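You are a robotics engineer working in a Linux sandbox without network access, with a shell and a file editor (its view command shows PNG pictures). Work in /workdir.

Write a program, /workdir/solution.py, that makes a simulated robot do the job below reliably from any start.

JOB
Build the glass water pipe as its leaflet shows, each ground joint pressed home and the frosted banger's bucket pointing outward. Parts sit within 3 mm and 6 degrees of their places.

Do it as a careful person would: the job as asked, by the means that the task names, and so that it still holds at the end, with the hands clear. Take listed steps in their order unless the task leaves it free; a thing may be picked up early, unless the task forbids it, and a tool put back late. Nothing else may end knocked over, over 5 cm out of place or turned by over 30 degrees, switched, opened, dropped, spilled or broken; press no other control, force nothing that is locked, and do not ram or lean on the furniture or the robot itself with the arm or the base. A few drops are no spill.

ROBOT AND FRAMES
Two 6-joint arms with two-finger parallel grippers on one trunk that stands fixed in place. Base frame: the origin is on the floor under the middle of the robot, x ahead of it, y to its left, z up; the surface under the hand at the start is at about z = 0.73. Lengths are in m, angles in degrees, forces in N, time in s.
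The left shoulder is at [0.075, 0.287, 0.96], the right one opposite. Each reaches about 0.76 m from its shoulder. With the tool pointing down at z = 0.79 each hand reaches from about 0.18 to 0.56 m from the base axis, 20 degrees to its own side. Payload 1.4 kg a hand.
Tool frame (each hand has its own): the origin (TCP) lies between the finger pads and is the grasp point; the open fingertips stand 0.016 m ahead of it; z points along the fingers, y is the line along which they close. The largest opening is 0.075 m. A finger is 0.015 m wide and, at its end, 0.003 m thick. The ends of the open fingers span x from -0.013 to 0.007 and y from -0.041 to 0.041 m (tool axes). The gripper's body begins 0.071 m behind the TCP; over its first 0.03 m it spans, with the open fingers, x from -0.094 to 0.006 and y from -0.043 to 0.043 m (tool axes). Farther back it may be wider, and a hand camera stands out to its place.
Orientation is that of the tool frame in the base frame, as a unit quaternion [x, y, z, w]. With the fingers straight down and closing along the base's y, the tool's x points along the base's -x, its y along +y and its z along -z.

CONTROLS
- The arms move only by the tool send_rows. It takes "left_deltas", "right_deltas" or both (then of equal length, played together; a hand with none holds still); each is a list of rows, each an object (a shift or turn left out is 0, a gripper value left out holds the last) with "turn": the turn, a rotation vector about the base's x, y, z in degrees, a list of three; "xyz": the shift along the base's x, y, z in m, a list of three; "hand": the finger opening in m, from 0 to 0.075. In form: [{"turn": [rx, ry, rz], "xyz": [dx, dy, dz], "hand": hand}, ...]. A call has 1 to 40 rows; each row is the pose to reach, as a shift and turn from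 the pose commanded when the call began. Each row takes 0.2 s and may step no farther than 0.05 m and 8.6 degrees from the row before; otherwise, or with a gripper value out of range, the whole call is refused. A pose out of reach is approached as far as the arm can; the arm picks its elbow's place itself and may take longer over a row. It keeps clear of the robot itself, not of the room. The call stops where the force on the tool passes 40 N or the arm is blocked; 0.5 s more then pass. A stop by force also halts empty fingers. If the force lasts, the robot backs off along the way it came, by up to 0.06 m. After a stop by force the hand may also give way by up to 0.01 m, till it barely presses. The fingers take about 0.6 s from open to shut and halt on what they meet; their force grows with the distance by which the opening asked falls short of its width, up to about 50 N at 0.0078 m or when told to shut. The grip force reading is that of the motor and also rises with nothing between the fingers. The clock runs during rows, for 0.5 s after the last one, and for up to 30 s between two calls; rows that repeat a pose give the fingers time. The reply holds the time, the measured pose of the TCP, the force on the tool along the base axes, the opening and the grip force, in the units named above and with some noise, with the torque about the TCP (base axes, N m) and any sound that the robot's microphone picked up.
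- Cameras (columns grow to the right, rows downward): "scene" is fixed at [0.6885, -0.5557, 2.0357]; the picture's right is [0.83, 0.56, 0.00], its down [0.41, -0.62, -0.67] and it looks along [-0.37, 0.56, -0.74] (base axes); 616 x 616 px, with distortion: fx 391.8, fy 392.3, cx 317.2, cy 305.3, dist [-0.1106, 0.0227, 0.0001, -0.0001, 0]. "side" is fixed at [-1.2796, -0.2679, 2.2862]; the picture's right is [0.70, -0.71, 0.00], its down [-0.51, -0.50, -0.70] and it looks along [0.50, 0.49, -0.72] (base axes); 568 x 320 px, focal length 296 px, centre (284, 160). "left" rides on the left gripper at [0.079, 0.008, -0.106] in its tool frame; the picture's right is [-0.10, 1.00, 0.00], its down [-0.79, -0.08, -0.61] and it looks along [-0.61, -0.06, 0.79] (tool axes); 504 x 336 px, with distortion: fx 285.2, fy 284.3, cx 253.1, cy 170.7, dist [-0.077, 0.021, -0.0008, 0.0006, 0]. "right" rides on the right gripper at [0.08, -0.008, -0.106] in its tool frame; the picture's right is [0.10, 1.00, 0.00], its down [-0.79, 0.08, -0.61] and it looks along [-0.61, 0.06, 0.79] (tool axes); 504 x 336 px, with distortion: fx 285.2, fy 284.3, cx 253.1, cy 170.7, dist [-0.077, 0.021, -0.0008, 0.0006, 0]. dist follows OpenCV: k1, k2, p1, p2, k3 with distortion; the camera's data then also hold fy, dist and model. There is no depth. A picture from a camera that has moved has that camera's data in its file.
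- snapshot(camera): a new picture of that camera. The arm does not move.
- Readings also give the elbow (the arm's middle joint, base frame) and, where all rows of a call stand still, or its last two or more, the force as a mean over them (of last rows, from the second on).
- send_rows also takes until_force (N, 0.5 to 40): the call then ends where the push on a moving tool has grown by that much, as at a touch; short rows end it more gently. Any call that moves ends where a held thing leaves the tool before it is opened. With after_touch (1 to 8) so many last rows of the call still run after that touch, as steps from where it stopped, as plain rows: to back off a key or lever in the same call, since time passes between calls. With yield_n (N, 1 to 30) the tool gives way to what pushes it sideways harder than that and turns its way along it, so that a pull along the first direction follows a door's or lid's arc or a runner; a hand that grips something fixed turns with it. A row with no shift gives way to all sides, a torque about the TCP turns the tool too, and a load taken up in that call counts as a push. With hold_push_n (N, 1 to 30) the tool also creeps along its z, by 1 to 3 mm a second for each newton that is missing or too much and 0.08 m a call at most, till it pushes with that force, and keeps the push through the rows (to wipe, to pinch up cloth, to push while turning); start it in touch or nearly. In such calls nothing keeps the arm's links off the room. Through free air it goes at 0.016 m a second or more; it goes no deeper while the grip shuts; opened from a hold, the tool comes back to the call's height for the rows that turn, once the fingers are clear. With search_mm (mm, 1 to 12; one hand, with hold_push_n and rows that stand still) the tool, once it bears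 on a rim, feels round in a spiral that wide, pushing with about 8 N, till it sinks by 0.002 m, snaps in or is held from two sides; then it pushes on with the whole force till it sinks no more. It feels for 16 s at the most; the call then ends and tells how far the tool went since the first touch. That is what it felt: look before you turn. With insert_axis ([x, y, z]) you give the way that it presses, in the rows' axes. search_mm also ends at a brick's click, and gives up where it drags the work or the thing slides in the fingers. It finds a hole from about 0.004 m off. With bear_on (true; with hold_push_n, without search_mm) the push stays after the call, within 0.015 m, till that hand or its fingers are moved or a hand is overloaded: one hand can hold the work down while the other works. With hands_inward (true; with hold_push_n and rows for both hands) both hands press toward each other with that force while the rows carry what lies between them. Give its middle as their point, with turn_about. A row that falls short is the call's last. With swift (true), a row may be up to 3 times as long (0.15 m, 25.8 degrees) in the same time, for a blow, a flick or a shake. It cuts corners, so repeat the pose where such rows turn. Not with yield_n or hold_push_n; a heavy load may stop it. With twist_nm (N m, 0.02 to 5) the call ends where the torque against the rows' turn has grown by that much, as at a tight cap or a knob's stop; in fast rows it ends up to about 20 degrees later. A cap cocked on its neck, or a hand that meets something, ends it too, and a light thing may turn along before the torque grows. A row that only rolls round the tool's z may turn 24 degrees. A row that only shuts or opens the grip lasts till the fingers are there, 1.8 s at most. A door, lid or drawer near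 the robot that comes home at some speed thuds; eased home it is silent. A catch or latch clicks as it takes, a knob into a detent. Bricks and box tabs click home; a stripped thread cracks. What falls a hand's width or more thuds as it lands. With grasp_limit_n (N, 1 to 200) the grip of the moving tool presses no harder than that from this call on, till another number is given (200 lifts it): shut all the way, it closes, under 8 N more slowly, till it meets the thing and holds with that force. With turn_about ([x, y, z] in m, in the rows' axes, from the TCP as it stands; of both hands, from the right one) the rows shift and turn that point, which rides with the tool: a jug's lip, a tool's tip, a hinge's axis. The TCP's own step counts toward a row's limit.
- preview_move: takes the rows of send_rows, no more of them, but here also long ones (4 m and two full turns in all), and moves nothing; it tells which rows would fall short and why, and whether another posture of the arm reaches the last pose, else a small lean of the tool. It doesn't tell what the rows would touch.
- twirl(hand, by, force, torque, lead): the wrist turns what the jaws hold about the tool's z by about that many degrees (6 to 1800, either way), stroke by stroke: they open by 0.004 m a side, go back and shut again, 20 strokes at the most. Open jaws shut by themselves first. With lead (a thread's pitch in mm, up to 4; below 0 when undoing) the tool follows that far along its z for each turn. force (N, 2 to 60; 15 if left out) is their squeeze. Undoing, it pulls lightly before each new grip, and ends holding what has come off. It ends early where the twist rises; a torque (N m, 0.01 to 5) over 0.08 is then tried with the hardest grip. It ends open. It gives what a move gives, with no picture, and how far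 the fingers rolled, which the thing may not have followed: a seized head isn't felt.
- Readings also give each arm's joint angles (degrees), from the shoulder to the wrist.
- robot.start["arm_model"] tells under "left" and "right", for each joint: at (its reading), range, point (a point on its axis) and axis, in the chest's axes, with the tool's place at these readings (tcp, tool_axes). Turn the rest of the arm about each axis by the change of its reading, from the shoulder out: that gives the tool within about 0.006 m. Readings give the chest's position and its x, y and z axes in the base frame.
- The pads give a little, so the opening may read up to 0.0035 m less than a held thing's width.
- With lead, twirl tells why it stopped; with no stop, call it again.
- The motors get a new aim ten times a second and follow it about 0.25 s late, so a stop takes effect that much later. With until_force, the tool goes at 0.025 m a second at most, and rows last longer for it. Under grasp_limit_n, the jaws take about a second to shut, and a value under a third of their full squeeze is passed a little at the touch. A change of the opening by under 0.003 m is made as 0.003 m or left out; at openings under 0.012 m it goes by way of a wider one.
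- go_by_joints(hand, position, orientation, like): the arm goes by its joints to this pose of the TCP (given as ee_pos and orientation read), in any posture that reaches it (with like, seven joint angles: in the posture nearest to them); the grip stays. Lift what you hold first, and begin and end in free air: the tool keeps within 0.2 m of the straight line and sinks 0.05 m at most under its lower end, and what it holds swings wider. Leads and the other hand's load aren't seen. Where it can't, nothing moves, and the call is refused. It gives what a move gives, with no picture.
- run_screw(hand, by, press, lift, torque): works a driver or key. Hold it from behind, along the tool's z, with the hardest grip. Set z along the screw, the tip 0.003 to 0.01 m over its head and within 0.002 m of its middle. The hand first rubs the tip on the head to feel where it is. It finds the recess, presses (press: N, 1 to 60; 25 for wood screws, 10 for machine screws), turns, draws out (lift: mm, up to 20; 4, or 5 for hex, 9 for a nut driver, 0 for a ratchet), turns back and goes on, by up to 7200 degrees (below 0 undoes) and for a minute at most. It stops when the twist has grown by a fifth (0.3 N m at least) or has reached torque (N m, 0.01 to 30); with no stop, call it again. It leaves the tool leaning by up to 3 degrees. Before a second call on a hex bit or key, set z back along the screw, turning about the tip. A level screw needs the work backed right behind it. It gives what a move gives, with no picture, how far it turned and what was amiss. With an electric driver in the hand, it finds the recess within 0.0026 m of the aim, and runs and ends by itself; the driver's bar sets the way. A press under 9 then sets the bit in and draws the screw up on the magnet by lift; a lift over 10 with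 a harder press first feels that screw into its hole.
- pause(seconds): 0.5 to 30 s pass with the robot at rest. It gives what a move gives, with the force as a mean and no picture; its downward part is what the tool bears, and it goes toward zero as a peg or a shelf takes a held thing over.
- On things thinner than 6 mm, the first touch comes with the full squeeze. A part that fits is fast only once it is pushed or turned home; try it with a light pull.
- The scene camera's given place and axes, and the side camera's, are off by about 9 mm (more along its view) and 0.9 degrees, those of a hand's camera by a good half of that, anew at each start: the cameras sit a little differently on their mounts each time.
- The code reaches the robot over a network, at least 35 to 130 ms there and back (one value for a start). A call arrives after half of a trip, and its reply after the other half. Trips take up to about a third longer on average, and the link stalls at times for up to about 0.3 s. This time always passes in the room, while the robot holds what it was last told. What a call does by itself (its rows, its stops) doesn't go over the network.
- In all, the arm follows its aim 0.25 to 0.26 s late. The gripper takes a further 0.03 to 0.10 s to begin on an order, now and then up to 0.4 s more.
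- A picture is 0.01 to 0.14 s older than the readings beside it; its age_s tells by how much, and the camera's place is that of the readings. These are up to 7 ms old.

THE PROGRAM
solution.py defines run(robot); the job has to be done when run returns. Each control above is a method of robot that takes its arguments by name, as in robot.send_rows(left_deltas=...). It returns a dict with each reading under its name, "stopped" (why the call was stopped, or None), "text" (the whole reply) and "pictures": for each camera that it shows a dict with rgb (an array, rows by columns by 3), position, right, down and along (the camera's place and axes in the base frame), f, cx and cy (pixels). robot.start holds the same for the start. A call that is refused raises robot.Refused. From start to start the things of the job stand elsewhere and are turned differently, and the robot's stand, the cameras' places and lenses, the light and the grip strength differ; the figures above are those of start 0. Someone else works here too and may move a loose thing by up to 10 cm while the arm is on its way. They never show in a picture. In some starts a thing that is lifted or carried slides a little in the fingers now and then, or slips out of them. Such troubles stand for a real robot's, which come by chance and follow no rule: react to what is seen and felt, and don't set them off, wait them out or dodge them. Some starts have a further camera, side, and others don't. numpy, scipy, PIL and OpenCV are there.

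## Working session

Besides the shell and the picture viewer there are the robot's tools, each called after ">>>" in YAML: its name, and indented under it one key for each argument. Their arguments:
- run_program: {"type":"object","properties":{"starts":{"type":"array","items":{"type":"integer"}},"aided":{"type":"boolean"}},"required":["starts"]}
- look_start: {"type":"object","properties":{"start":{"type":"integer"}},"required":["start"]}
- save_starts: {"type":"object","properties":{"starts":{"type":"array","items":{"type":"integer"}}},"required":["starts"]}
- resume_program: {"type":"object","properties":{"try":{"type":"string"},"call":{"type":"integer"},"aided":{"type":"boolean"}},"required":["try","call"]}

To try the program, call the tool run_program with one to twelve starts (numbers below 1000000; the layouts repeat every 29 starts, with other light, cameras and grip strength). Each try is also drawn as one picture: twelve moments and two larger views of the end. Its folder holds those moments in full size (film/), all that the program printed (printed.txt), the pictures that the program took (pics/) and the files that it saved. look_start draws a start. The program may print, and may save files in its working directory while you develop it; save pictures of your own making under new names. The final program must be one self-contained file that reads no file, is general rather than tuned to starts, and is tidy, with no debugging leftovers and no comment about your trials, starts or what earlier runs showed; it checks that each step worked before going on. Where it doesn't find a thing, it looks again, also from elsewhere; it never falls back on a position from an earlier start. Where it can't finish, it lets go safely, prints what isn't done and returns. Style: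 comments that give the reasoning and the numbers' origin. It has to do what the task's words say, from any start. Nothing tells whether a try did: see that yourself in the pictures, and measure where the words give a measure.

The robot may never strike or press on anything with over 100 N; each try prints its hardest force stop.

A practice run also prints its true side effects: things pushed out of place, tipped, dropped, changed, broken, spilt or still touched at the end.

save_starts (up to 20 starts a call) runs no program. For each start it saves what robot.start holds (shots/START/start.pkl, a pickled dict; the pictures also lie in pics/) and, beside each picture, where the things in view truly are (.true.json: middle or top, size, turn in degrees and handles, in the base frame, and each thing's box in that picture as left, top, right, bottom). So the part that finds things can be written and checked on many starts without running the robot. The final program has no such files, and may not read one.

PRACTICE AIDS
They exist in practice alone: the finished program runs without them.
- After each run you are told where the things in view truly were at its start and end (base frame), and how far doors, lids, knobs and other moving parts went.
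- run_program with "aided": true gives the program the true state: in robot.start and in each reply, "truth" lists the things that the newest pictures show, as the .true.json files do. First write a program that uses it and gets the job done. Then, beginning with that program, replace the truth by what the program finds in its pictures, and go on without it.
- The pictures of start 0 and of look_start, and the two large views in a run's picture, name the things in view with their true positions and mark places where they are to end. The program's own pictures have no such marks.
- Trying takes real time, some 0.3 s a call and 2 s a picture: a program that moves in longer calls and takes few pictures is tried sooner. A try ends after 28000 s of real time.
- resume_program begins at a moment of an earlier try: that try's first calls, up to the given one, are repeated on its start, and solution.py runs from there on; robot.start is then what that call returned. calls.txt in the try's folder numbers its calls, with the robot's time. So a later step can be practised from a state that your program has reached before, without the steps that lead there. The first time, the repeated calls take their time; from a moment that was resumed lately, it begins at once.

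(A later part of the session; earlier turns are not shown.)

```bash
cd /workdir; cat devload.py; python3 calls.py 021_start1463 553 562 | cut -c1-260; python3 calls.py 021_start1472 170 179 | cut -c1-260; grep -B3 -A2 "route [lr][a-z]* -\?[0-9]" runs/021_*/log.txt | cut -c1-200
```

```text
import pickle,sys,glob,os,subprocess,time
_src=''.join(open(f).read() for f in sorted(glob.glob('/workdir/src/[0-9]*.py')))
open('/tmp/lib_%d.py'%os.getpid(),'w').write(_src)
exec(compile(_src,'/tmp/lib_%d.py'%os.getpid(),'exec'))
for _f in('devtruth.py','devrec.py'): exec(compile(open('/workdir/'+_f).read(),_f,'exec'))
from mont import mont
def load(run):
    p=glob.glob('/workdir/runs/%03d_*/rec.pkl'%run)[0] if isinstance(run,int) else run if run.endswith('.pkl') else '/workdir/runs/%s/rec.pkl'%run
    return pickle.load(open(p,'rb'))
def pic(e):
    c,p=next(iter(e['pics'].items()));p=dict(p);p['rgb']=cv2.imdecode(np.frombuffer(p['rgb'],np.uint8),1);return c,p
def restore(w,st):
    for s,a in w.arms.items():
        d=st['arms'][s];a.errors=d['errors']*('version' in st) if 'pose' not in d else np.zeros(24);a.opening=d['opening'];a.set_read(d['read'])
        if 'pose' in d: a.pose,a.mount=d['pose'],d['mount']
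    nodes={n.name:n for n in w.nodes}
    if st['bodies']['base'][1] is not None: w.bench=frame(st['bodies']['base'][1][:3,3])
    for b in w.bodies.values(): b.parent=b.local=None;b.missed=False
    for n,(p,l,*m) in st['bodies'].items():
        if n in w.bodies: b=w.bodies[n];b.parent=None if p is None else nodes[p];b.local=l;b.missed=bool(m and m[0])
PALETTE=np.array([(0,0,0),(200,200,200),(40,140,200),(90,60,60),(255,255,120),(0,0,255),(255,60,0),(0,160,0),(160,200,0),(200,0,130),(0,120,255),(0,255,255),(180,100,255),(120,120,120),(200,255,255)]+[(255,255,255)]*241,'u1')
def overlay(w,v,bodies=None,S=3,crop=None,spacing=3,flip=True,seg=False):
    im=cv2.resize(v.rgb[...,::-1],None,fx=S,fy=S,interpolation=cv2.INTER_CUBIC)
    im=np.clip(im.astype('f')*200/np.percentile(im,90),0,255).astype('u1')
    if seg: im=cv2.resize((np.moveaxis(v.chances,0,2)@PALETTE[:15]).astype('u1'),im.shape[1::-1])
    P,u,n,l,o=w.outlines(v,bodies or [b for b in w.bodies.values() if not b.lost],spacing)
    if len(u):
        ok=v.edges(u,n,l,2)[1]>0
        for x,k in zip((u+.5)*S-.5,ok): cv2.circle(im,(int(x[0]*16),int(x[1]*16)),10,(0,255,255) if k else (255,0,255),-1,cv2.LINE_AA,4)
    if crop is not None:
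        c,r=crop;c=np.clip((np.array(c)*S).astype(int),r*S,np.array(im.shape[1::-1])-r*S);im=im[c[1]-r*S:c[1]+r*S,c[0]-r*S:c[0]+r*S]
    return np.ascontiguousarray(im[::-1,::-1]) if flip else im
def shots(R): return [e for e in R['rec'] if e['call']=='snapshot']
class Bare(View):
    def __init__(s,arm,picture):
        global segment
        k=segment;segment=lambda rgb:np.zeros((15,1,1),"f")
        try: super().__init__(arm,picture)
        finally: segment=k
def view_of(w,e,cls=None):
    c,p=pic(e);return (cls or View)(w.arms[1 if c=='left' else -1],p)
def grid_rays(v,step=1):
    y,x=np.mgrid[0:336:step,0:504:step];return v.rays(v.arm.camera,np.c_[x.ravel(),y.ravel()].astype(float)),x.shape
553 l 7 last [18.4 -8.  45.2] [-3.  -6.4 -0.1] from [482. 125. 854.] got [501.1 116.6 901.3] q [23.  43.8  0.  61.3 59.2 92.4  4. ] 
554 l 5 last [0. 0. 0.] [0. 0. 0.] from [501. 116. 899.] got [500.6 116.2 899.8] q [23.1 43.7  0.  61.8 58.7 92.4  4. ] 
555 l 5 last [-12.1   4.4  48.3] [ 0.  0. -0.] from [501. 116. 899.] got [488.5 122.2 941.8] q [23.  40.8  0.  57.3 66.8 92.4  3.9] 
558 r 20 last [-128.  -471.1  111.2] [-17.2  40.3 -41.2] from [419.  43. 907.] got [ 290.3 -427.4 1016.5] q [-31.3 -11.8   0.  106.9  64.4  79.7 -26.3] 
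559 l 5 last [0. 0. 0.] [0. 0. 0.] from [489. 121. 947.] got [488.9 121.6 945.7] q [23.  40.8  0.  56.3 67.5 92.1  3.9] 
560 l 18 last [ -77.6 -278.7  -98.5] [-12.1 -17.6 -27.6] from [489. 121. 947.] got [ 411.8 -165.2  860.7] q [54.1 49.5  0.  67.1 24.4 95.5  5. ] stopped in row 18 (left hand): the held thing left the tool; the commanded pose is now the measured one
170 r 10 last [33.6 23.4 63.2] [ 6.5 -9.1 -0.1] from [461.   2. 781.] got [494.5  26.4 847.5] q [37.2 52.1  0.  60.6 41.3 92.7  6.6] 
171 r 5 last [0. 0. 0.] [0. 0. 0.] from [494.  25. 844.] got [494.9  25.9 847.9] q [37.1 52.   0.  60.6 41.3 92.6  6.6] 
172 r 5 last [-17.3 -10.4  45.6] [-0.  0. -0.] from [494.  25. 844.] got [479.3  14.7 887. ] q [37.2 45.6  0.  63.1 45.7 92.6  6.6] 
175 l 13 last [-108.1  315.   125.9] [13.1 27.  47.4] from [399. 124. 901.] got [ 291.2  438.2 1023.6] q [-34.5 -14.    0.  108.   62.1  75.9 -33.2] 
176 r 5 last [0. 0. 0.] [0. 0. 0.] from [477.  15. 890.] got [477.2  14.1 887.3] q [37.2 45.5  0.  63.1 46.3 92.4  6.7] 
177 r 19 last [   9.7 -215.7  -56.4] [-10.9   3.   73.8] from [477.  15. 890.] got [460.9  -5.9 928.7] q [36.7 39.6  0.  63.5 53.2 92.   2.5] stopped in row 5 (right hand): the held thing left the tool; the commanded pose is now the measured one
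runs/021_start1450/log.txt- 272  400.7     look l 0.2s ag 0.90 err/left rack[-0.0 -0.5 0.2] tilt true 0 est 0.4
runs/021_start1450/log.txt- 274  403.5       play l 5 F [ 1.4 -0.2  1. ] op 25.7 
runs/021_start1450/log.txt- 275  405.1   present small ash catcher
runs/021_start1450/log.txt: 275  405.1       route left 2.5
runs/021_start1450/log.txt- 278  412.4     look l 0.2s ag 0.80 err/long downstem[-0.1 0.2 0.2] tilt true 0 est 0.6 left [0.5 -1.5 44.1] pag 0.86 inhand [8.9 -0.1 36.2]
runs/021_start1450/log.txt- 279  417.7   enter small ash catcher
--
runs/021_start1451/log.txt- 656 1009.5     look r 0.1s ag 0.79 err/right rack[0.1 0.0 -0.0] tilt true 0 est 0.4
runs/021_start1451/log.txt- 660 1014.6       play r 5 F [0.7 0.1 0.6] op 39.9 
runs/021_start1451/log.txt- 661 1016.3   present straight mouthpiece
runs/021_start1451/log.txt: 661 1016.3       route right -0.1
runs/021_start1451/log.txt- 664 1024.0     look r 0.2s ag 0.81 err/green chamber[1.2 1.2 -0.3] tilt true 1 est 2.4 left [-5.3 -4.8 32.8] pag 0.00 inhand [40.3 0.9 25.5]
runs/021_start1451/log.txt- 665 1027.4   enter straight mouthpiece
--
runs/021_start1455/log.txt- 619  940.1     look r 0.1s ag 0.76 err/right rack[0.3 0.5 0.1] tilt true 0 est 0.1
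runs/021_start1455/log.txt- 623  945.2       play r 5 F [0.4 0.2 0.1] op 38.9 
runs/021_start1455/log.txt- 624  946.8   present straight mouthpiece
runs/021_start1455/log.txt: 624  946.8       route right 1.2
runs/021_start1455/log.txt- 627  954.4     look r 0.2s ag 0.83 err/green chamber[0.9 -0.0 -1.0] tilt true 1 est 1.2 left [-1.5 -3.9 31.8] pag 0.00 inhand [35.5 -0.4 27.1]
runs/021_start1455/log.txt- 628  957.7   enter straight mouthpiece
--
runs/021_start1461/log.txt-  51   71.2 ===== reclaim catcher on right rack
runs/021_start1461/log.txt-  51   71.2   plan 3.7s right seat merit 4.91 grip [0.0 -0.0 65.0] w 22+18 tilt 0->0 pick yaw -1 pitch 14 put yaw 34 pitch 14
runs/021_start1461/log.txt-  51   71.2   take reclaim catcher
runs/021_start1461/log.txt:  52   76.7       route right -0.6
runs/021_start1461/log.txt-  55   84.4     look r 0.2s ag 0.92 err/right rack[0.8 -0.5 0.1] tilt true 0 est 0.1
runs/021_start1461/log.txt-  58   87.3     look r 0.2s ag 0.92 err/right rack[0.7 -0.5 0.0] tilt true 0 est 0.2
--
runs/021_start1461/log.txt- 252  338.2       play r 8 F [-1.7 -1.3 10.6] op 10.0 
runs/021_start1461/log.txt- 253  340.4       play r 8 F [ 0.6  1.  15.6] op 10.0 heard: snap
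runs/021_start1461/log.txt- 258  345.8     look l+r 0.4s ag 0.83 err/reclaim catcher[0.2 0.4 -0.2 0.3] tilt true 0 est 0.3 left [0.1 0.2 0.2] pag 0.86
runs/021_start1461/log.txt: 258  345.8       route left 1.2
runs/021_start1461/log.txt- 259  351.4 ===== small ash catcher on left rack
runs/021_start1461/log.txt- 259  351.4   plan 3.1s left seat merit 4.93 grip [-0.0 0.0 77.0] w 25+18 tilt 0->0 pick yaw -15 pitch 15 put yaw -37 pitch 15
--
runs/021_start1463/log.txt- 558  739.7 ===== bubble cap on right rack
runs/021_start1463/log.txt- 558  739.7   plan 1.0s left seat merit 3.82 grip [-3.6 5.2 47.0] w 12+18 tilt 0->0 pick yaw -46 pitch 34 put yaw -32 pitch 34
runs/021_start1463/log.txt- 558  739.7   take bubble cap
runs/021_start1463/log.txt: 559  743.2       route left -0.7
runs/021_start1463/log.txt- 561  749.9       play l 18 F [ 0.1 -0.1 -0. ] op 29.9 
runs/021_start1463/log.txt- 561  749.9 PRINT bubble cap: the arm was stopped on its way
--
runs/021_start1464/log.txt- 463  668.4 ===== bubble cap on right rack
runs/021_start1464/log.txt- 463  668.4   plan 1.7s right seat merit 4.37 grip [-0.5 1.5 43.8] w 12+18 tilt 0->0 pick yaw -70 pitch 15 put yaw 27 pitch 14
runs/021_start1464/log.txt- 463  668.4   take bubble cap
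runs/021_start1464/log.txt: 464  673.0       route right 0.7
runs/021_start1464/log.txt: 465  677.1       route right 0.7
runs/021_start1464/log.txt- 467  681.5     look r 0.1s ag 0.90 err/right rack[-0.0 -0.0 0.2] tilt true 0 est 0.4
runs/021_start1464/log.txt- 470  684.1     look r 0.1s ag 0.93 err/right rack[0.0 0.0 0.2] tilt true 0 est 0.4
--
runs/021_start1465/log.txt- 345  494.4     confirm frosted banger False 0.05
runs/021_start1465/log.txt- 347  497.0       settle False [-0.7 -3.6 -13.3]
runs/021_start1465/log.txt- 348  498.9       play r 7 F [-2.5 -4.1 14.5] op 10.1 
runs/021_start1465/log.txt: 350  502.7       route right 3.7
runs/021_start1465/log.txt- 351  507.6 ===== small ash catcher on left rack
runs/021_start1465/log.txt- 351  507.6   plan 2.0s left seat merit 4.94 grip [0.0 -0.0 77.0] w 25+18 tilt 0->0 pick yaw 7 pitch 14 put yaw -13 pitch 15
--
runs/021_start1472/log.txt- 175  255.6 ===== frosted banger on right rack
runs/021_start1472/log.txt- 175  255.6   plan 6.9s right seat merit 4.15 grip [-0.0 -16.0 44.8] w 11+18 tilt 0->0 pick yaw 105 pitch 14 put yaw 89 pitch 15
runs/021_start1472/log.txt- 175  255.6   take frosted banger
runs/021_start1472/log.txt: 176  264.9       route right -1.0
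runs/021_start1472/log.txt- 178  269.3       play r 19 F [ 0.   0.  -0.1] op 28.1 
runs/021_start1472/log.txt- 178  269.3 PRINT frosted banger: the arm was stopped on its way
--
runs/021_start1473/log.txt- 268  382.1     look l 0.1s ag 0.92 err/left rack[0.1 -0.2 -0.2] tilt true 0 est 0.3
runs/021_start1473/log.txt- 272  386.9       play l 5 F [0.1 0.2 0.1] op 25.8 
runs/021_start1473/log.txt- 273  388.5   present small ash catcher
runs/021_start1473/log.txt: 273  388.5       route left -0.3
runs/021_start1473/log.txt- 276  395.4     look l 0.2s ag 0.80 err/long downstem[-0.9 0.4 1.9] tilt true 1 est 0.4 left [-0.9 -0.5 36.4] pag 0.78 inhand [7.6 -0.0 37.7]
runs/021_start1473/log.txt- 277  400.6   enter small ash catcher
--
runs/021_start1476/log.txt- 483  679.0     look l+r 0.3s ag 0.82 err/small ash catcher[1.6 -0.4 -0.0] tilt true 1 est 0.3 left [-0.5 0.5 29.0] pag 0.72 inhand [26.8 -0.2 14.9]
runs/021_start1476/log.txt- 486  683.2       play l 7 F [-3.7 -0.9  4.1] op 21.2 
runs/021_start1476/log.txt- 488  683.2     look l+r 0.3s ag 0.71 err/small ash catcher[0.0 0.5 -1.1] tilt true 2 est 1.4 left [3.7 0.7 18.1] pag 0.66 inhand [26.7 -0.2 15.0]
runs/021_start1476/log.txt: 491  687.0       route left 3.5
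runs/021_start1476/log.txt- 492  691.0   examine base
runs/021_start1476/log.txt- 494  693.9     look r 0.2s ag 0.00 err[-0.1 1.2 -0.3 -0.3] tilt true 50 est 50.3 inhand [26.7 -0.2 15.1]
--
runs/021_start1478/log.txt- 640  952.9     look r 0.1s ag 0.83 err/right rack[-0.0 0.1 -0.1] tilt true 0 est 0.3
runs/021_start1478/log.txt- 644  957.5       play r 5 F [0.5 0.3 0.2] op 39.5 
runs/021_start1478/log.txt- 645  959.1   present straight mouthpiece
runs/021_start1478/log.txt: 645  959.1       route right 1.2
runs/021_start1478/log.txt- 648  967.0     look r 0.2s ag 0.78 err/green chamber[0.0 0.2 -0.5] tilt true 2 est 1.2 left [-2.1 -0.4 29.4] pag 0.00 inhand [33.2 0.4 25.7]
runs/021_start1478/log.txt- 649  970.4   enter straight mouthpieceTraceback (most recent call last):
  File "/workdir/calls.py", line 8, in <module>
    print(e['n'],side[0],len(rows),'last',np.round(np.array(rows[-1]['xyz'])*1e3,1),np.round(rows[-1]['turn'],1),'from',np.round(aim[:3,3]*1e3),'got',np.round(np.array(r[side+'_ee_pos'])*1e3,1),'q',q,brief(r)[:200])
                                                            ~~~~^^^^
IndexError: list index out of range
Traceback (most recent call last):
  File "/workdir/calls.py", line 8, in <module>
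    print(e['n'],side[0],len(rows),'last',np.round(np.array(rows[-1]['xyz'])*1e3,1),np.round(rows[-1]['turn'],1),'from',np.round(aim[:3,3]*1e3),'got',np.round(np.array(r[side+'_ee_pos'])*1e3,1),'q',q,brief(r)[:200])
                                                            ~~~~^^^^
IndexError: list index out of range
```

```bash
cd /workdir; export OMP_NUM_THREADS=1 OPENBLAS_NUM_THREADS=1; cat > t_why.py <<'E'
"""t_why.py run n side : what is nearest to the arm in the state before call n (and before n+1..)"""
from devload import *
R=load(sys.argv[1]);rec=R['rec'];w=World();P=Planner(w)
for n in map(int,sys.argv[3:]):
    restore(w,rec[n-1]['before']);arm=w.arms[int(sys.argv[2])];pose=arm.pose;op=arm.opening
    out={'all':P.room(arm,pose[None],op)[0],'no other arm':P.room(arm,pose[None],op,sweep=())[0]}
    for b in w.known_bodies():
        r=P.room(arm,pose[None],op,ignore=[b])[0]
        if r>out['all']+1e-4: out['without '+b.name]=r
    print(sys.argv[1],n,rec[n-1]['call'],np.round(pose[:3,3],3),'op %.0f'%(op*1e3),{k:round(float(v)*1e3,1) for k,v in out.items()})
E
python3 t_why.py 021_start1450 1 276 278; python3 t_why.py 021_start1451 -1 662 664; python3 t_why.py 021_start1455 -1 625 627;python3 t_why.py 021_start1461 -1 52 53 55; python3 t_why.py 021_start1461 1 259;  python3 t_why.py 021_start1464 -1 464 465 467;  python3 t_why.py 021_start1473 1 274 276; python3 t_why.py 021_start1476 1 492; python3 t_why.py 021_start1465 -1 351;  awk '$1>=470 && $1<=560' runs/021_start1476/log.txt | cut -c1-200;  awk '$1>=305 && $1<=352' runs/021_start1465/log.txt | cut -c1-200; awk '$1<=40' runs/021_start1478/log.txt | cut -c1-200
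```

```text
021_start1450 276 send_rows [0.465 0.28  0.851] op 26 {'all': 15.8, 'no other arm': 15.8, 'without small ash catcher': 35.0, 'without left rack': 25.6}
021_start1450 278 snapshot [0.447 0.099 0.932] op 26 {'all': 23.4, 'no other arm': 23.4, 'without long downstem': 35.0, 'without small ash catcher': 35.0}
021_start1451 662 send_rows [ 0.558 -0.22   0.869] op 40 {'all': 11.9, 'no other arm': 11.9, 'without straight mouthpiece': 35.0, 'without right rack': 35.0}
021_start1451 664 snapshot [0.5   0.068 1.045] op 40 {'all': 11.8, 'no other arm': 11.8, 'without green chamber': 35.0, 'without straight mouthpiece': 35.0}
021_start1455 625 send_rows [ 0.539 -0.22   0.869] op 39 {'all': 15.4, 'no other arm': 15.4, 'without straight mouthpiece': 35.0, 'without right rack': 35.0}
021_start1455 627 snapshot [0.497 0.066 1.041] op 39 {'all': 10.7, 'no other arm': 10.7, 'without green chamber': 35.0, 'without straight mouthpiece': 35.0}
021_start1461 52 send_rows [ 0.291 -0.427  1.017] op 75 {'all': 35.0, 'no other arm': 40.0}
021_start1461 53 send_rows [ 0.291 -0.428  1.019] op 40 {'all': 35.0, 'no other arm': 40.0}
021_start1461 55 snapshot [ 0.45  -0.165  0.854] op 40 {'all': 28.2, 'no other arm': 28.2, 'without straight mouthpiece': 34.3}
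021_start1461 259 send_rows [0.341 0.071 0.929] op 75 {'all': 1.2, 'no other arm': 40.0}
021_start1464 464 send_rows [ 0.411 -0.163  0.916] op 75 {'all': 19.6, 'no other arm': 19.6, 'without banger liner': 20.8}
021_start1464 465 send_rows [ 0.411 -0.163  0.914] op 30 {'all': 0.7, 'no other arm': 0.7, 'without banger liner': 11.3}
021_start1464 467 snapshot [ 0.317 -0.3    0.845] op 30 {'all': 35.0, 'no other arm': 40.0}
021_start1473 274 send_rows [0.505 0.256 0.858] op 26 {'all': 22.6, 'no other arm': 22.6, 'without small ash catcher': 35.0, 'without left rack': 28.6}
021_start1473 276 snapshot [0.446 0.051 0.926] op 26 {'all': 16.7, 'no other arm': 16.7, 'without long downstem': 35.0, 'without small ash catcher': 35.0}
021_start1476 492 send_rows [0.494 0.197 0.973] op 21 {'all': 3.5, 'no other arm': 19.1}
021_start1465 351 send_rows [0.337 0.    0.805] op 28 {'all': 3.7, 'no other arm': 3.7, 'without frosted banger': 35.0}
 473  671.7     look l+r 0.4s ag 0.83 err/small ash catcher[1.5 0.2 -0.1] tilt true 1 est 0.1 left [-1.6 1.8 27.4] pag 0.72 inhand [27.0 -0.2 14.6]
 477  676.7       play l 7 F [-2.7 -0.2  3.6] op 21.2 
 479  676.7     look l+r 0.3s ag 0.83 err/small ash catcher[-0.3 0.5 -0.1] tilt true 2 est 1.4 left [2.1 0.4 18.4] pag 0.74 inhand [26.9 -0.2 14.8]
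 483  679.0     look l+r 0.3s ag 0.82 err/small ash catcher[1.6 -0.4 -0.0] tilt true 1 est 0.3 left [-0.5 0.5 29.0] pag 0.72 inhand [26.8 -0.2 14.9]
 486  683.2       play l 7 F [-3.7 -0.9  4.1] op 21.2 
 488  683.2     look l+r 0.3s ag 0.71 err/small ash catcher[0.0 0.5 -1.1] tilt true 2 est 1.4 left [3.7 0.7 18.1] pag 0.66 inhand [26.7 -0.2 15.0]
 491  687.0       route left 3.5
 492  691.0   examine base
 494  693.9     look r 0.2s ag 0.00 err[-0.1 1.2 -0.3 -0.3] tilt true 50 est 50.3 inhand [26.7 -0.2 15.1]
 496  697.4     look r 0.2s ag 0.00 err[-0.1 1.2 -0.5 -0.3] tilt true 50 est 50.3 inhand [26.7 -0.2 15.0]
 496  697.4   present short downstem
 496  697.4       route left None
 499  707.8     look l 0.1s ag 0.90 err/small ash catcher[0.6 1.6 0.0] tilt true 0 est 0.9 left [4.8 -1.5 63.3] pag 0.00 inhand [26.5 -0.2 15.6]
 499  707.8     confirm base False 0.00
 500  712.8   enter short downstem
 502  712.8     look l+r 0.2s ag 0.91 err/small ash catcher[0.3 1.3 -0.3] tilt true 0 est 0.3 left [3.8 -1.2 62.0] pag 0.37 inhand [26.5 -0.2 15.5]
 502  712.8     confirm base True 0.52
 507  716.2     look l+r 0.3s ag 0.90 err/small ash catcher[-0.8 1.1 -0.3] tilt true 0 est 0.3 left [-0.3 2.0 47.3] pag 0.60 inhand [26.5 -0.2 15.5]
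 507  716.2     confirm base True 0.53
 514  722.8     look l+r 0.3s ag 0.89 err/small ash catcher[0.0 0.2 -0.6] tilt true 1 est 0.8 left [2.4 0.7 27.6] pag 0.74 inhand [26.4 -0.3 15.6]
 514  722.8   enter short downstem
 516  722.8     look l+r 0.3s ag 0.90 err/small ash catcher[0.0 0.2 -0.6] tilt true 1 est 0.8 left [2.4 0.7 27.6] pag 0.71 inhand [26.4 -0.3 15.6]
 516  722.8     confirm base True 0.60
 521  726.7     look l+r 0.4s ag 0.91 err/small ash catcher[0.1 -0.5 -0.7] tilt true 0 est 0.2 left [0.8 -1.5 29.7] pag 0.68 inhand [26.4 -0.3 15.5]
 521  726.7     confirm base True 0.64
 527  732.3     look l+r 0.3s ag 0.85 err/small ash catcher[-0.2 0.2 -0.1] tilt true 0 est 0.2 left [0.1 -0.2 10.1] pag 0.76 inhand [26.5 -0.2 15.5]
 527  732.3   press_home short downstem
 529  736.0       play l 5 F [-2.3 -0.   2.9] op 21.2 
 530  737.4       play l 4 F [-3.1 -0.7  4.5] op 21.2 
 531  740.6       play l 13 F [-2.5  0.4  6.7] op 21.2 
 532  743.8       play l 13 F [-2.9 -0.3 11.2] op 21.2 
 533  745.6       play l 6 F [-2.4 -0.8 12.3] op 21.2 heard: snap
 538  751.4     look l+r 0.3s ag 0.89 err/small ash catcher[-0.1 -0.1 0.4] tilt true 0 est 0.3 left [0.0 -0.0 -0.7] pag 0.88
 538  751.4     confirm banger liner True 0.60
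 539  756.9 ===== green chamber on left rack
 539  756.9   plan 1.7s left seat merit 4.80 grip [-0.0 -0.0 79.0] w 37+18 tilt 0->0 pick yaw 12 pitch 25 put yaw -21 pitch 25
 539  756.9   take green chamber
 541  762.9     look l 0.1s ag 0.95 err/left rack[0.1 -0.2 0.4] tilt true 0 est 0.2
 544  765.3     look l 0.1s ag 0.96 err/left rack[0.1 -0.1 0.4] tilt true 0 est 0.1
 545  767.7       play l 5 F [-0.7 -0.2  0.3] op 36.5 
 546  769.3   present green chamber
 548  774.0     look l 0.2s ag 0.83 err/blue chamber[0.2 0.2 -0.2] tilt true 2 est 1.8 left [-3.2 0.4 57.5] pag 0.64 inhand [16.1 -0.0 34.9]
 549  779.1   enter green chamber
 551  779.1     look l+r 0.4s ag 0.82 err/blue chamber[0.1 0.3 -0.2] tilt true 2 est 2.1 left [-3.4 0.5 57.6] pag 0.82 inhand [15.9 -0.0 35.1]
 556  782.2     look l+r 0.3s ag 0.84 err/blue chamber[-0.4 0.1 -0.0] tilt true 1 est 0.2 left [-0.5 -0.3 48.0] pag 0.86 inhand [15.9 -0.0 35.1]
 306  434.4     look l+r 0.4s ag 0.04 err/reclaim catcher[-0.2 15.7 -15.7 0.5 42.3] tilt true 49 est 0.6 left [-0.4 -2.2 19.0] pag 0.69 inhand [14.3 0.1 11.2]
 306  434.4     confirm frosted banger False 0.04
 310  437.2     look l+r 0.4s ag 0.02 err/reclaim catcher[-0.3 15.5 -15.2 0.8 43.0] tilt true 51 est 1.7 left [-0.7 7.9 32.2] pag 0.76 inhand [14.3 0.1 11.2]
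 310  437.2     confirm frosted banger False 0.02
 315  440.9     look l+r 0.4s ag 0.02 err/reclaim catcher[0.1 16.4 -16.3 -0.1 42.3] tilt true 49 est 0.6 left [-2.4 3.3 27.7] pag 0.77 inhand [14.3 0.1 11.2]
 315  440.9     confirm frosted banger False 0.02
 320  444.4     look l+r 0.4s ag 0.06 err/reclaim catcher[0.1 16.6 -16.1 0.1 42.6] tilt true 49 est 0.2 left [-1.2 1.9 26.4] pag 0.73 inhand [14.3 0.1 11.2]
 320  444.4     confirm frosted banger False 0.06
 324  450.2       play r 7 F [4.3 0.6 3.2] op 9.8 
 327  451.7     look l+r 0.5s ag 0.03 err/reclaim catcher[0.2 15.6 -16.6 -0.0 42.3] tilt true 49 est 0.6 left [3.4 -4.3 6.8] pag 0.64 inhand [14.3 0.1 11.2]
 327  451.7     confirm frosted banger False 0.03
 327  451.7   press_home frosted banger
 328  454.8       play r 6 F [ 2.9 -0.2  5.3] op 9.8 
 329  457.5       play r 11 F [-1.2 -1.9  6.8] op 9.8 
 330  460.3       play r 11 F [ 1.4 -0.8 11.6] op 9.8 
 331  463.0       play r 11 F [-2.5 -2.5 14.3] op 9.8 
 332  465.6       play r 10 F [-2.1 -2.4 18.1] op 9.8 
 333  468.2       play r 10 F [-0.2 -1.6 22.1] op 9.8 
 334  470.7       play r 10 F [-1.1 -2.9 24. ] op 10.1 
 337  474.3     look l+r 0.4s ag 0.10 err/reclaim catcher[0.2 24.0 -13.1 1.1 56.6] tilt true 68 est 3.1 left [6.2 -16.8 -3.7] pag 0.67 inhand [14.3 0.1 11.2]
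 337  474.3     confirm frosted banger False 0.10
 337  474.3 PRINT frosted banger: it does not go down into its socket
 337  474.3   recover frosted banger
 339  481.5   set_down frosted banger
 341  491.3     look r 0.2s ag 0.12 err[2.1 23.9 -13.0 -1.6 60.5] tilt true 70 est 0.7 inhand [14.3 0.1 11.2]
 341  491.3     confirm frosted banger False 0.12
 344  494.4       settle True [-1.1 -0.7 -3.9]
 345  494.4     look r 0.2s ag 0.05 err[2.0 24.5 -12.8 -0.7 61.5] tilt true 71 est 0.5 inhand [14.3 0.1 11.2]
 345  494.4     confirm frosted banger False 0.05
 347  497.0       settle False [-0.7 -3.6 -13.3]
 348  498.9       play r 7 F [-2.5 -4.1 14.5] op 10.1 
 350  502.7       route right 3.7
 351  507.6 ===== small ash catcher on left rack
 351  507.6   plan 2.0s left seat merit 4.94 grip [0.0 -0.0 77.0] w 25+18 tilt 0->0 pick yaw 7 pitch 14 put yaw -13 pitch 15
 351  507.6   take small ash catcher
   0    0.0   survey 
   4    8.4     look l+r 0.2s
   4    8.4   find base True 0.2s [-3.9 -4.4 -0.2 -1.9]
   4    8.4   find left rack True 0.1s 
   4    8.4   find right rack True 0.1s [-3.0 -1.4 -0.2 -0.7]
   8   14.2     look l+r 0.3s
  12   18.9     look l+r 0.2s
  12   18.9   find long downstem True 3.6s [1.3 -0.4 0.7 0.4]
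  12   18.9   find small ash catcher True 1.8s [0.1 0.2 -1.3]
  12   18.9   find first diffuser True 3.4s [0.8 0.5 0.7 -0.3]
  12   18.9   find leaflet True 0.6s 
  12   18.9 ===== first diffuser on None
  12   18.9   examine first diffuser
  14   31.2     look l 0.2s ag 0.92 err[0.6 0.7 1.0 0.2] tilt true 98 est 97.7
  14   31.2   find first diffuser True 0.5s [0.5 1.4 2.5 0.8]
  16   36.9     look l 0.2s ag 0.92 err[1.0 -0.3 0.5 0.6] tilt true 98 est 97.4
  16   36.9   find first diffuser True 0.8s [0.9 0.4 -0.1 0.7]
  16   36.9   plan 7.4s left seat merit 2.97 grip [9.0 0.0 47.0] w 12+18 tilt 97->0 pick yaw -128 pitch -42 put yaw -28 pitch 55
  16   36.9   take first diffuser
  19   53.4     look l 0.1s ag 0.92 err[0.1 -0.3 0.1 0.8] tilt true 98 est 97.1
  23   56.7     look l 0.1s ag 0.91 err[-0.0 -0.3 0.7 0.5] tilt true 98 est 97.4
  25   58.4       settle False [2.6 6.3 -7.3]
  25   58.4 PRINT first diffuser: something is in the hand's way
  25   58.4   recover first diffuser
  27   66.1 ===== reclaim catcher on right rack
  27   66.1   plan 2.0s right seat merit 4.76 grip [-0.0 -0.0 65.0] w 22+18 tilt 0->0 pick yaw -3 pitch 25 put yaw 38 pitch 25
  27   66.1   take reclaim catcher
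  30   73.7     look r 0.2s ag 0.92 err/right rack[0.7 0.2 -0.0] tilt true 0 est 0.1
  33   76.3     look r 0.2s ag 0.94 err/right rack[0.6 0.1 -0.1] tilt true 0 est 0.1
  36   80.2       play r 5 F [0.8 0.1 0.3] op 21.3 
  37   81.7   present reclaim catcher
  39   85.1     look r 0.2s ag 0.93 err/base[-0.8 -0.8 0.8] tilt true 1 est 1.2 left [1.1 -3.8 38.9] pag 0.85 inhand [15.5 -0.0 27.9]
  40   89.8   enter reclaim catcher
```

```bash
cd /workdir; awk '$1>=255 && $1<=306' runs/021_start1465/log.txt | cut -c1-200; awk '$1>=400 && $1<=472' runs/021_start1476/log.txt | cut -c1-200; cat show.py; grep -h "confirm .* False" runs/021_*/log.txt | awk '{$1="";$2="";$NF="";print}' | sort | uniq -c
```

```text
 255  387.6   present frosted banger
 257  390.6     look r 0.2s ag 0.16 err/reclaim catcher[-0.5 19.6 -16.6 -1.8 49.3] tilt true 57 est 0.5 left [-0.1 1.1 45.0] pag 0.71 inhand [14.6 -0.0 10.7]
 257  390.6     confirm frosted banger False 0.16
 258  396.2   enter frosted banger
 260  396.2     look l+r 0.4s ag 0.13 err/reclaim catcher[-0.8 19.8 -16.4 -1.8 48.6] tilt true 56 est 0.3 left [-0.8 0.9 44.8] pag 0.77 inhand [14.6 -0.0 10.7]
 260  396.2     confirm frosted banger False 0.13
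 265  399.9     look l+r 0.5s ag 0.07 err/reclaim catcher[-0.3 19.8 -16.9 -2.5 48.4] tilt true 56 est 0.6 left [-0.4 -1.5 28.0] pag 0.71 inhand [14.6 -0.0 10.7]
 265  399.9     confirm frosted banger False 0.07
 271  405.5     look l+r 0.4s ag 0.11 err/reclaim catcher[-0.7 19.1 -16.0 -2.8 46.8] tilt true 55 est 1.3 left [0.1 -8.2 7.8] pag 0.71 inhand [14.6 -0.0 10.7]
 271  405.5     confirm frosted banger False 0.11
 275  408.5     look l+r 0.4s ag 0.17 err/reclaim catcher[-0.8 19.5 -15.7 -1.4 48.2] tilt true 56 est 0.8 left [2.8 -2.1 25.9] pag 0.72 inhand [14.3 0.1 11.2]
 275  408.5     confirm frosted banger False 0.17
 278  412.1       settle True [-1.0 0.7 -3.5]
 279  414.0       play r 7 F [ 0.5 -2.6  1.4] op 9.8 
 281  414.0     look l+r 0.4s ag 0.12 err/reclaim catcher[-1.1 18.1 -16.2 -2.5 45.8] tilt true 54 est 1.5 left [-2.8 -7.2 3.9] pag 0.70 inhand [14.3 0.1 11.2]
 281  414.0     confirm frosted banger False 0.12
 285  416.9     look l+r 0.4s ag 0.11 err/reclaim catcher[-1.5 18.3 -16.3 -3.8 45.2] tilt true 54 est 2.2 left [-7.1 -5.5 20.0] pag 0.80 inhand [14.3 0.1 11.2]
 285  416.9     confirm frosted banger False 0.11
 290  420.4     look l+r 0.4s ag 0.07 err/reclaim catcher[-0.4 18.3 -16.2 -1.5 48.5] tilt true 56 est 0.4 left [-1.2 2.4 31.7] pag 0.76 inhand [14.3 0.1 11.2]
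 290  420.4     confirm frosted banger False 0.07
 293  424.1       settle True [-1.1 0.4 -3.0]
 294  426.0       play r 7 F [ 2.2 -2.9  7.5] op 9.8 
 296  426.0     look l+r 0.4s ag 0.03 err/reclaim catcher[0.1 15.5 -15.1 0.9 43.5] tilt true 51 est 1.1 left [0.7 -4.3 17.2] pag 0.62 inhand [14.3 0.1 11.2]
 296  426.0     confirm frosted banger False 0.03
 300  428.9     look l+r 0.4s ag 0.07 err/reclaim catcher[-0.3 16.4 -15.8 -0.5 44.0] tilt true 51 est 0.6 left [0.7 -1.1 22.9] pag 0.67 inhand [14.3 0.1 11.2]
 300  428.9     confirm frosted banger False 0.07
 304  434.4       play r 7 F [ 3.6 -1.6  5.1] op 9.8 
 306  434.4     look l+r 0.4s ag 0.04 err/reclaim catcher[-0.2 15.7 -15.7 0.5 42.3] tilt true 49 est 0.6 left [-0.4 -2.2 19.0] pag 0.69 inhand [14.3 0.1 11.2]
 306  434.4     confirm frosted banger False 0.04
 401  595.8       play r 4 F [2.  1.3 3.1] op 26.8 
 402  597.2       play r 4 F [3.1 2.2 6.1] op 26.8 
 405  598.2     look l+r 0.3s ag 0.58 err/frosted banger[0.0 0.3 0.3] tilt true 1 est 0.3 left [0.2 0.2 0.9] pag 0.64 inhand [5.2 0.3 26.9]
 405  598.2     confirm banger liner True 0.58
 409  602.8     look l+r 0.3s ag 0.76 err/frosted banger[0.1 0.8 -0.7] tilt true 0 est 0.5 left [-0.1 -0.2 0.9] pag 0.73
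 410  607.0 ===== short downstem on None
 410  607.0   examine short downstem
 412  609.3     look l 0.2s ag 0.83 err[-0.4 0.6 0.4 -1.6] tilt true 82 est 83.8
 412  609.3   find short downstem True 0.5s [-1.1 0.2 1.6 -2.3]
 414  614.7     look l 0.1s ag 0.92 err[0.2 -0.0 1.2 -0.1] tilt true 82 est 82.2
 414  614.7   find short downstem True 0.9s [-0.3 0.4 0.8 0.3]
 414  614.7   plan 1.0s left seat merit 3.65 grip [10.6 0.0 58.8] w 23+18 tilt 81->0 pick yaw 31 pitch -6 put yaw 29 pitch 75
 414  614.7   take short downstem
 417  623.0     look l 0.2s ag 0.88 err[-0.6 1.0 1.0 -0.3] tilt true 82 est 82.3
 420  625.9     look l 0.1s ag 0.92 err[-0.6 0.9 0.8 -0.2] tilt true 82 est 82.3
 424  630.7       play l 5 F [ 0.6  0.4 -0.1] op 23.0 
 425  632.3   present short downstem
 427  636.9     look l 0.1s ag 0.87 err/small ash catcher[-1.9 0.5 -0.3] tilt true 0 est 0.3 left [2.8 0.4 60.0] pag 0.00 inhand [25.4 -0.3 16.8]
 427  636.9     confirm base False 0.00
 428  640.4   enter short downstem
 430  640.4     look l+r 0.3s ag 0.90 err/small ash catcher[-0.5 1.0 0.5] tilt true 0 est 0.2 left [1.4 -0.0 59.1] pag 0.54 inhand [26.1 -0.3 15.9]
 430  640.4     confirm base True 0.69
 435  643.7     look l+r 0.4s ag 0.91 err/small ash catcher[-0.0 0.5 0.2] tilt true 1 est 0.1 left [-0.0 0.5 47.5] pag 0.57 inhand [26.4 -0.2 15.4]
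 435  643.7     confirm base True 0.66
 441  649.2     look l+r 0.3s ag 0.80 err/small ash catcher[-0.1 -0.5 -0.3] tilt true 1 est 0.4 left [-1.0 0.3 29.7] pag 0.64 inhand [26.7 -0.2 15.1]
 441  649.2   enter short downstem
 443  649.2     look l+r 0.3s ag 0.79 err/small ash catcher[0.3 -0.5 -0.2] tilt true 1 est 0.6 left [-1.4 0.2 29.6] pag 0.70 inhand [26.8 -0.2 14.9]
 447  654.7       play l 7 F [-3.2 -0.2  4. ] op 21.2 
 449  654.7     look l+r 0.4s ag 0.81 err/small ash catcher[-0.3 -0.1 0.4] tilt true 2 est 1.1 left [1.9 0.1 17.6] pag 0.75 inhand [27.0 -0.2 14.6]
 453  657.0     look l+r 0.3s ag 0.82 err/small ash catcher[0.8 0.2 -0.1] tilt true 1 est 0.7 left [-1.8 1.2 26.4] pag 0.65 inhand [27.0 -0.2 14.7]
 457  662.1       play l 7 F [-3.6 -0.3  3.9] op 21.2 
 459  662.1     look l+r 0.3s ag 0.75 err/small ash catcher[0.3 -0.2 0.0] tilt true 2 est 1.4 left [2.5 0.3 18.0] pag 0.78 inhand [27.1 -0.2 14.5]
 463  664.5     look l+r 0.3s ag 0.74 err/small ash catcher[2.0 0.5 -0.2] tilt true 1 est 0.6 left [1.3 0.6 27.8] pag 0.67 inhand [27.0 -0.2 14.7]
 467  669.4       play l 7 F [-3.  -0.8  3.7] op 21.2 
 469  669.4     look l+r 0.3s ag 0.83 err/small ash catcher[-0.0 0.5 -0.5] tilt true 2 est 1.4 left [1.8 0.4 17.5] pag 0.70 inhand [26.8 -0.2 14.9]
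"""show.py run part n1 n2 ... : crops (picture with outline after the fit, segmentation) of snapshots"""
from devload import *
R=load(sys.argv[1] if '_' in sys.argv[1] else sys.argv[1]);w=World();p=w.bodies[sys.argv[2]];rec=R['rec'];ims=[];rad=int(os.environ.get('RAD',60));S=int(os.environ.get('S',3))
for n in map(int,sys.argv[3:]):
    i=n-1;e=rec[i];assert e['call']=='snapshot',e['call'];j=i
    while j<len(rec) and rec[j]['call']=='snapshot': j+=1
    restore(w,rec[j]['before'] if j<len(rec) else R['end']);v=view_of(w,e)
    t=next((t for x in rec[i:j]+rec[i::-1] for t in x['r'].get('truth') or [] if t['name']==TRUE_NAME.get(p.name,p.name)),None)
    c=v.project(v.arm.camera,p.centre if p.known and (t is None or 'diff' in p.name) else np.array(t['centre']))
    ims+=[overlay(w,v,S=S,crop=(c,rad),seg=g) for g in(0,1)]
mont(ims,int(os.environ.get('COLS',4)))
      4   confirm banger liner False 
     14   confirm base False 
      2   confirm bowl lid False 
      6   confirm bubble cap False 
      4   confirm first diffuser False 
     20   confirm frosted banger False 
      2   confirm long downstem False 
```

```bash
cd /workdir; cat > enterstat.py <<'E'
import sys,glob,re,collections
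for run in sys.argv[1:]:
  for f in sorted(glob.glob('runs/%s_*/log.txt'%run)):
    L=open(f).read().split('\n');part=None;plan='';i=0;out=[]
    while i<len(L):
        l=L[i]
        if 'plan' in l and 'put' in l: plan=l[l.index('put'):]
        m=re.search(r'   enter (.*)',l)
        if m:
            j=i+1;looks=[]
            while j<len(L) and not re.search(r'   (enter|press_home|examine|recover|present)|=====',L[j]):
                k=re.search(r'left \[(\S+) (\S+) (\S+)\]',L[j])
                if k: looks.append(tuple(map(float,k.groups())))
                j+=1
            ups=[a for a,b in zip(looks,looks[1:]) if b[2]>a[2]+3]
            if ups: out.append('  %s %s %s'%(m.group(1),plan,ups))
        i+=1
    print(f.split('/')[1]);out and print('\n'.join(out))
E
python3 enterstat.py 021; awk '$1>=225 && $1<=257' runs/021_start1465/log.txt | cut -c1-200; python3 show.py 021_start1465 "frosted banger" 250 253 257 260
```

```text
021_start1450
021_start1451
  blue chamber put yaw 40 pitch 35 [(-0.9, -2.4, 45.0)]
021_start1455
021_start1457
021_start1461
  frosted banger put yaw 90 pitch 15 [(2.2, 2.9, 20.2)]
021_start1463
  reclaim catcher put yaw 46 pitch 34 [(8.4, 8.5, 21.5), (9.1, 4.0, 21.4)]
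  frosted banger put yaw 84 pitch 28 [(5.0, 4.3, 19.9), (4.1, 2.4, 19.7), (5.5, 8.1, 20.2), (0.4, 1.1, 27.2)]
  second diffuser put yaw 46 pitch 44 [(2.2, 2.6, 24.7)]
021_start1464
  blue chamber put yaw 28 pitch 14 [(2.0, 2.5, 21.3)]
021_start1465
  frosted banger put yaw 89 pitch 25 [(0.1, -8.2, 7.8), (-2.8, -7.2, 3.9), (-7.1, -5.5, 20.0), (0.7, -4.3, 17.2), (-0.4, -2.2, 19.0)]
  banger liner put yaw 30 pitch 45 [(-2.9, -1.5, 31.8)]
021_start1472
  frosted banger put yaw 89 pitch 15 [(2.6, 1.9, 19.1)]
021_start1473
  reclaim catcher put yaw -1 pitch 54 [(2.8, 1.2, 20.3)]
021_start1476
  frosted banger put yaw 81 pitch 21 [(-2.2, -1.7, 21.3)]
  short downstem put yaw 29 pitch 75 [(1.9, 0.1, 17.6), (2.5, 0.3, 18.0), (1.8, 0.4, 17.5), (2.1, 0.4, 18.4)]
021_start1478
 228  339.9     look l+r 0.4s ag 0.91 err/base[-0.6 0.2 -0.2] tilt true 0 est 0.2 left [-0.4 0.9 9.6] pag 0.90 inhand [22.3 0.4 30.3]
 228  339.9   press_home blue chamber
 230  343.4       play r 5 F [1.4 0.3 4.4] op 37.4 
 233  353.4       play r 14 F [-0.3 -0.5 13. ] op 37.4 heard: snap
 238  359.7     look l+r 0.4s ag 0.93 err/base[0.2 0.3 -0.3] tilt true 0 est 0.3 left [-0.1 -0.2 0.6] pag 0.94
 239  363.2 ===== frosted banger on right rack
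 239  363.2   plan 6.0s right seat merit 4.02 grip [0.0 -16.0 44.8] w 11+18 tilt 0->0 pick yaw 81 pitch 24 put yaw 89 pitch 25
 239  363.2   take frosted banger
 242  375.1     look r 0.3s ag 0.87 err/right rack[-0.1 -0.2 0.0 1.0] tilt true 0 est 0.2
 246  378.6     look r 0.3s ag 0.90 err/right rack[-0.2 -0.2 0.0 1.0] tilt true 0 est 0.2
 250  381.2     look r 0.3s ag 0.86 err/right rack[-0.2 -0.2 0.1 1.0] tilt true 0 est 0.2
 254  386.1       play r 5 F [-0.  -0.1 -0. ] op 10.1 
 255  387.6   present frosted banger
 257  390.6     look r 0.2s ag 0.16 err/reclaim catcher[-0.5 19.6 -16.6 -1.8 49.3] tilt true 57 est 0.5 left [-0.1 1.1 45.0] pag 0.71 inhand [14.6 -0.0 10.7]
 257  390.6     confirm frosted banger False 0.16Traceback (most recent call last):
  File "/workdir/show.py", line 5, in <module>
    i=n-1;e=rec[i];assert e['call']=='snapshot',e['call'];j=i
                          ^^^^^^^^^^^^^^^^^^^^^
AssertionError: send_rows
```

```bash
cd /workdir; export OMP_NUM_THREADS=1 OPENBLAS_NUM_THREADS=1; RAD=80 S=2 python3 show.py 021_start1465 "frosted banger" 250 257 259 260; python3 calls.py 021_start1465 250 257 | cut -c1-250; awk '$1>=40 && $1<=330' runs/021_start1463/log.txt | grep -A45 "= reclaim" | cut -c1-200
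```

```text
251 r 1 last [ 0.6 -1.4  0.4] [ 0.  -0.1  0.1] from [ 500. -151.  786.] got [ 500.5 -154.4  788. ] q [ 14.1  44.6   0.   87.6  34.9  65.  -64.4] 
252 r 1 last [-1.5  1.1  0. ] [-0.  -0.1  0.2] from [ 500. -153.  786.] got [ 499. -152.  787.] q [ 14.4  44.6   0.   87.9  34.6  65.  -64.6] 
253 r 1 last [ 0.  -1.3  1. ] [-0.  -0.  -0.2] from [ 499. -151.  787.] got [ 498.4 -152.7  786.2] q [ 14.3  44.7   0.   88.   34.6  65.  -64.6] 
254 r 5 last [0. 0. 0.] [0. 0. 0.] from [ 499. -153.  788.] got [ 498.1 -153.   786.5] q [ 14.3  44.7   0.   87.8  35.   65.  -64.6] 
255 r 5 last [ 0.3  0.1 45. ] [ 0. -0. -0.] from [ 499. -153.  788.] got [ 496.9 -153.9  827.2] q [ 14.3  40.8   0.   84.5  42.5  65.  -64.7] 
256 r 11 last [ -2.3 134.4  93.7] [ 0.3 -0.   8.3] from [ 499. -153.  833.] got [497.7 -19.  928.2] q [ 29.1  51.    0.   43.6  69.1  66.4 -57.6] 
  53   73.2 ===== reclaim catcher on right rack
  53   73.2   plan 2.2s right seat merit 4.49 grip [-3.4 -0.4 63.2] w 22+18 tilt 0->0 pick yaw 16 pitch 34 put yaw 46 pitch 34
  53   73.2   take reclaim catcher
  56   81.3     look r 0.2s ag 0.92 err/right rack[-0.2 -0.1 0.0] tilt true 0 est 0.2
  59   84.0     look r 0.2s ag 0.94 err/right rack[-0.3 -0.1 0.0] tilt true 0 est 0.2
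  60   86.4       play r 5 F [-0.3  0.   0.2] op 21.3 
  61   88.0   present reclaim catcher
  61   88.0       route right None
  64   94.3     look r 0.2s ag 0.95 err/base[-1.0 -0.1 0.1] tilt true 0 est 0.5 left [1.0 -1.6 43.2] pag 0.93 inhand [15.3 0.4 26.2]
  65   98.0   enter reclaim catcher
  67   98.0     look l+r 0.4s ag 0.92 err/base[-0.3 0.7 -0.3] tilt true 0 est 0.4 left [0.1 -2.4 43.6] pag 0.93 inhand [15.5 0.3 25.5]
  72  101.2     look l+r 0.4s ag 0.85 err/base[-0.0 1.1 -0.3] tilt true 0 est 0.4 left [-0.3 0.7 28.0] pag 0.94 inhand [15.7 0.4 25.4]
  77  107.6       play r 6 F [0.4 0.2 5.3] op 21.3 
  79  107.6     look l+r 0.4s ag 0.91 err/base[-0.2 0.8 0.2] tilt true 3 est 3.3 left [8.4 8.5 21.5] pag 0.91 inhand [15.5 0.3 25.6]
  83  110.0     look l+r 0.3s ag 0.88 err/base[-0.2 0.2 -0.3] tilt true 0 est 0.6 left [0.1 2.1 29.0] pag 0.91 inhand [15.5 0.3 25.7]
  88  112.8     look l+r 0.3s ag 0.92 err/base[0.4 0.4 -0.5] tilt true 0 est 0.5 left [1.6 1.8 31.8] pag 0.91 inhand [15.4 0.3 25.8]
  91  115.5       settle True [-0.7 1.1 3.1]
  92  117.2       play r 6 F [2.6 2.1 3.3] op 21.3 
  93  119.0       play r 6 F [1.5 0.6 7.3] op 21.3 
  95  119.0     look l+r 0.3s ag 0.93 err/base[-0.4 0.6 0.3] tilt true 2 est 1.9 left [9.1 4.0 21.4] pag 0.92 inhand [15.5 0.3 25.6]
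  99  121.3     look l+r 0.3s ag 0.92 err/base[0.4 0.4 -0.5] tilt true 1 est 0.5 left [3.6 -0.3 28.1] pag 0.93 inhand [15.3 0.3 25.9]
 104  124.1     look l+r 0.3s ag 0.84 err/base[-0.1 1.0 -0.6] tilt true 1 est 0.6 left [-2.4 0.8 28.3] pag 0.88 inhand [15.3 0.3 25.9]
 111  130.1     look l+r 0.4s ag 0.86 err/base[-0.7 0.7 -0.4] tilt true 1 est 0.9 left [-0.2 1.5 8.0] pag 0.93 inhand [15.2 0.3 26.1]
 111  130.1   press_home reclaim catcher
 113  133.5       play r 5 F [1.  0.3 3.3] op 21.3 
 114  135.1       play r 5 F [-0.8 -0.9  4.9] op 21.3 
 117  145.2       play r 14 F [-2.5 -2.6 15.2] op 21.1 heard: snap
 122  151.7     look l+r 0.4s ag 0.93 err/base[-0.2 0.3 -0.2] tilt true 0 est 0.4 left [0.1 -0.0 0.5] pag 0.91
 123  155.3 ===== long downstem on None
 123  155.3   examine long downstem
 125  158.7     look l 0.2s ag 0.95 err[1.1 0.1 -0.3] tilt true 0 est 0.4
 125  158.7   find long downstem True 0.5s [-0.4 -2.4 0.6]
 127  164.2     look l 0.2s ag 0.93 err[0.4 -0.0 -0.0] tilt true 0 est 0.5
 127  164.2   find long downstem True 0.8s [0.8 -0.4 -0.1]
 127  164.2   plan 1.5s left seat merit 4.94 grip [0.0 -0.0 79.0] w 23+18 tilt 0->0 pick yaw 0 pitch 14 put yaw -17 pitch 14
 127  164.2   take long downstem
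 131  175.7     look l 0.1s ag 0.89 err[1.2 -1.0 -0.2] tilt true 0 est 1.0
 134  178.5       settle True [1.2 0.6 2.8]
 136  179.9     look l 0.2s ag 0.88 err[1.1 -1.0 -0.0] tilt true 0 est 1.1
 138  180.8     look l 0.1s ag 0.90 err[1.0 -1.1 -0.0] tilt true 0 est 1.1
 142  185.6       play l 5 F [-1.3 -0.1 -0.1] op 22.9 
 143  187.2   present long downstem
 145  190.3     look l 0.2s ag 0.85 err/base[-0.1 0.4 -0.1] tilt true 0 est 0.5 left [3.1 -1.7 83.3] pag 0.94 inhand [8.5 -0.5 36.4]
 146  195.7   enter long downstem
 148  195.7     look l+r 0.4s ag 0.79 err/base[0.5 0.3 -0.7] tilt true 0 est 0.5 left [2.4 -1.5 83.5] pag 0.90 inhand [8.7 -0.4 36.0]
 152  197.9     look l+r 0.3s ag 0.84 err/base[0.7 0.1 -0.0] tilt true 0 est 0.3 left [0.5 -0.2 63.5] pag 0.86 inhand [8.5 -0.4 36.1]
```

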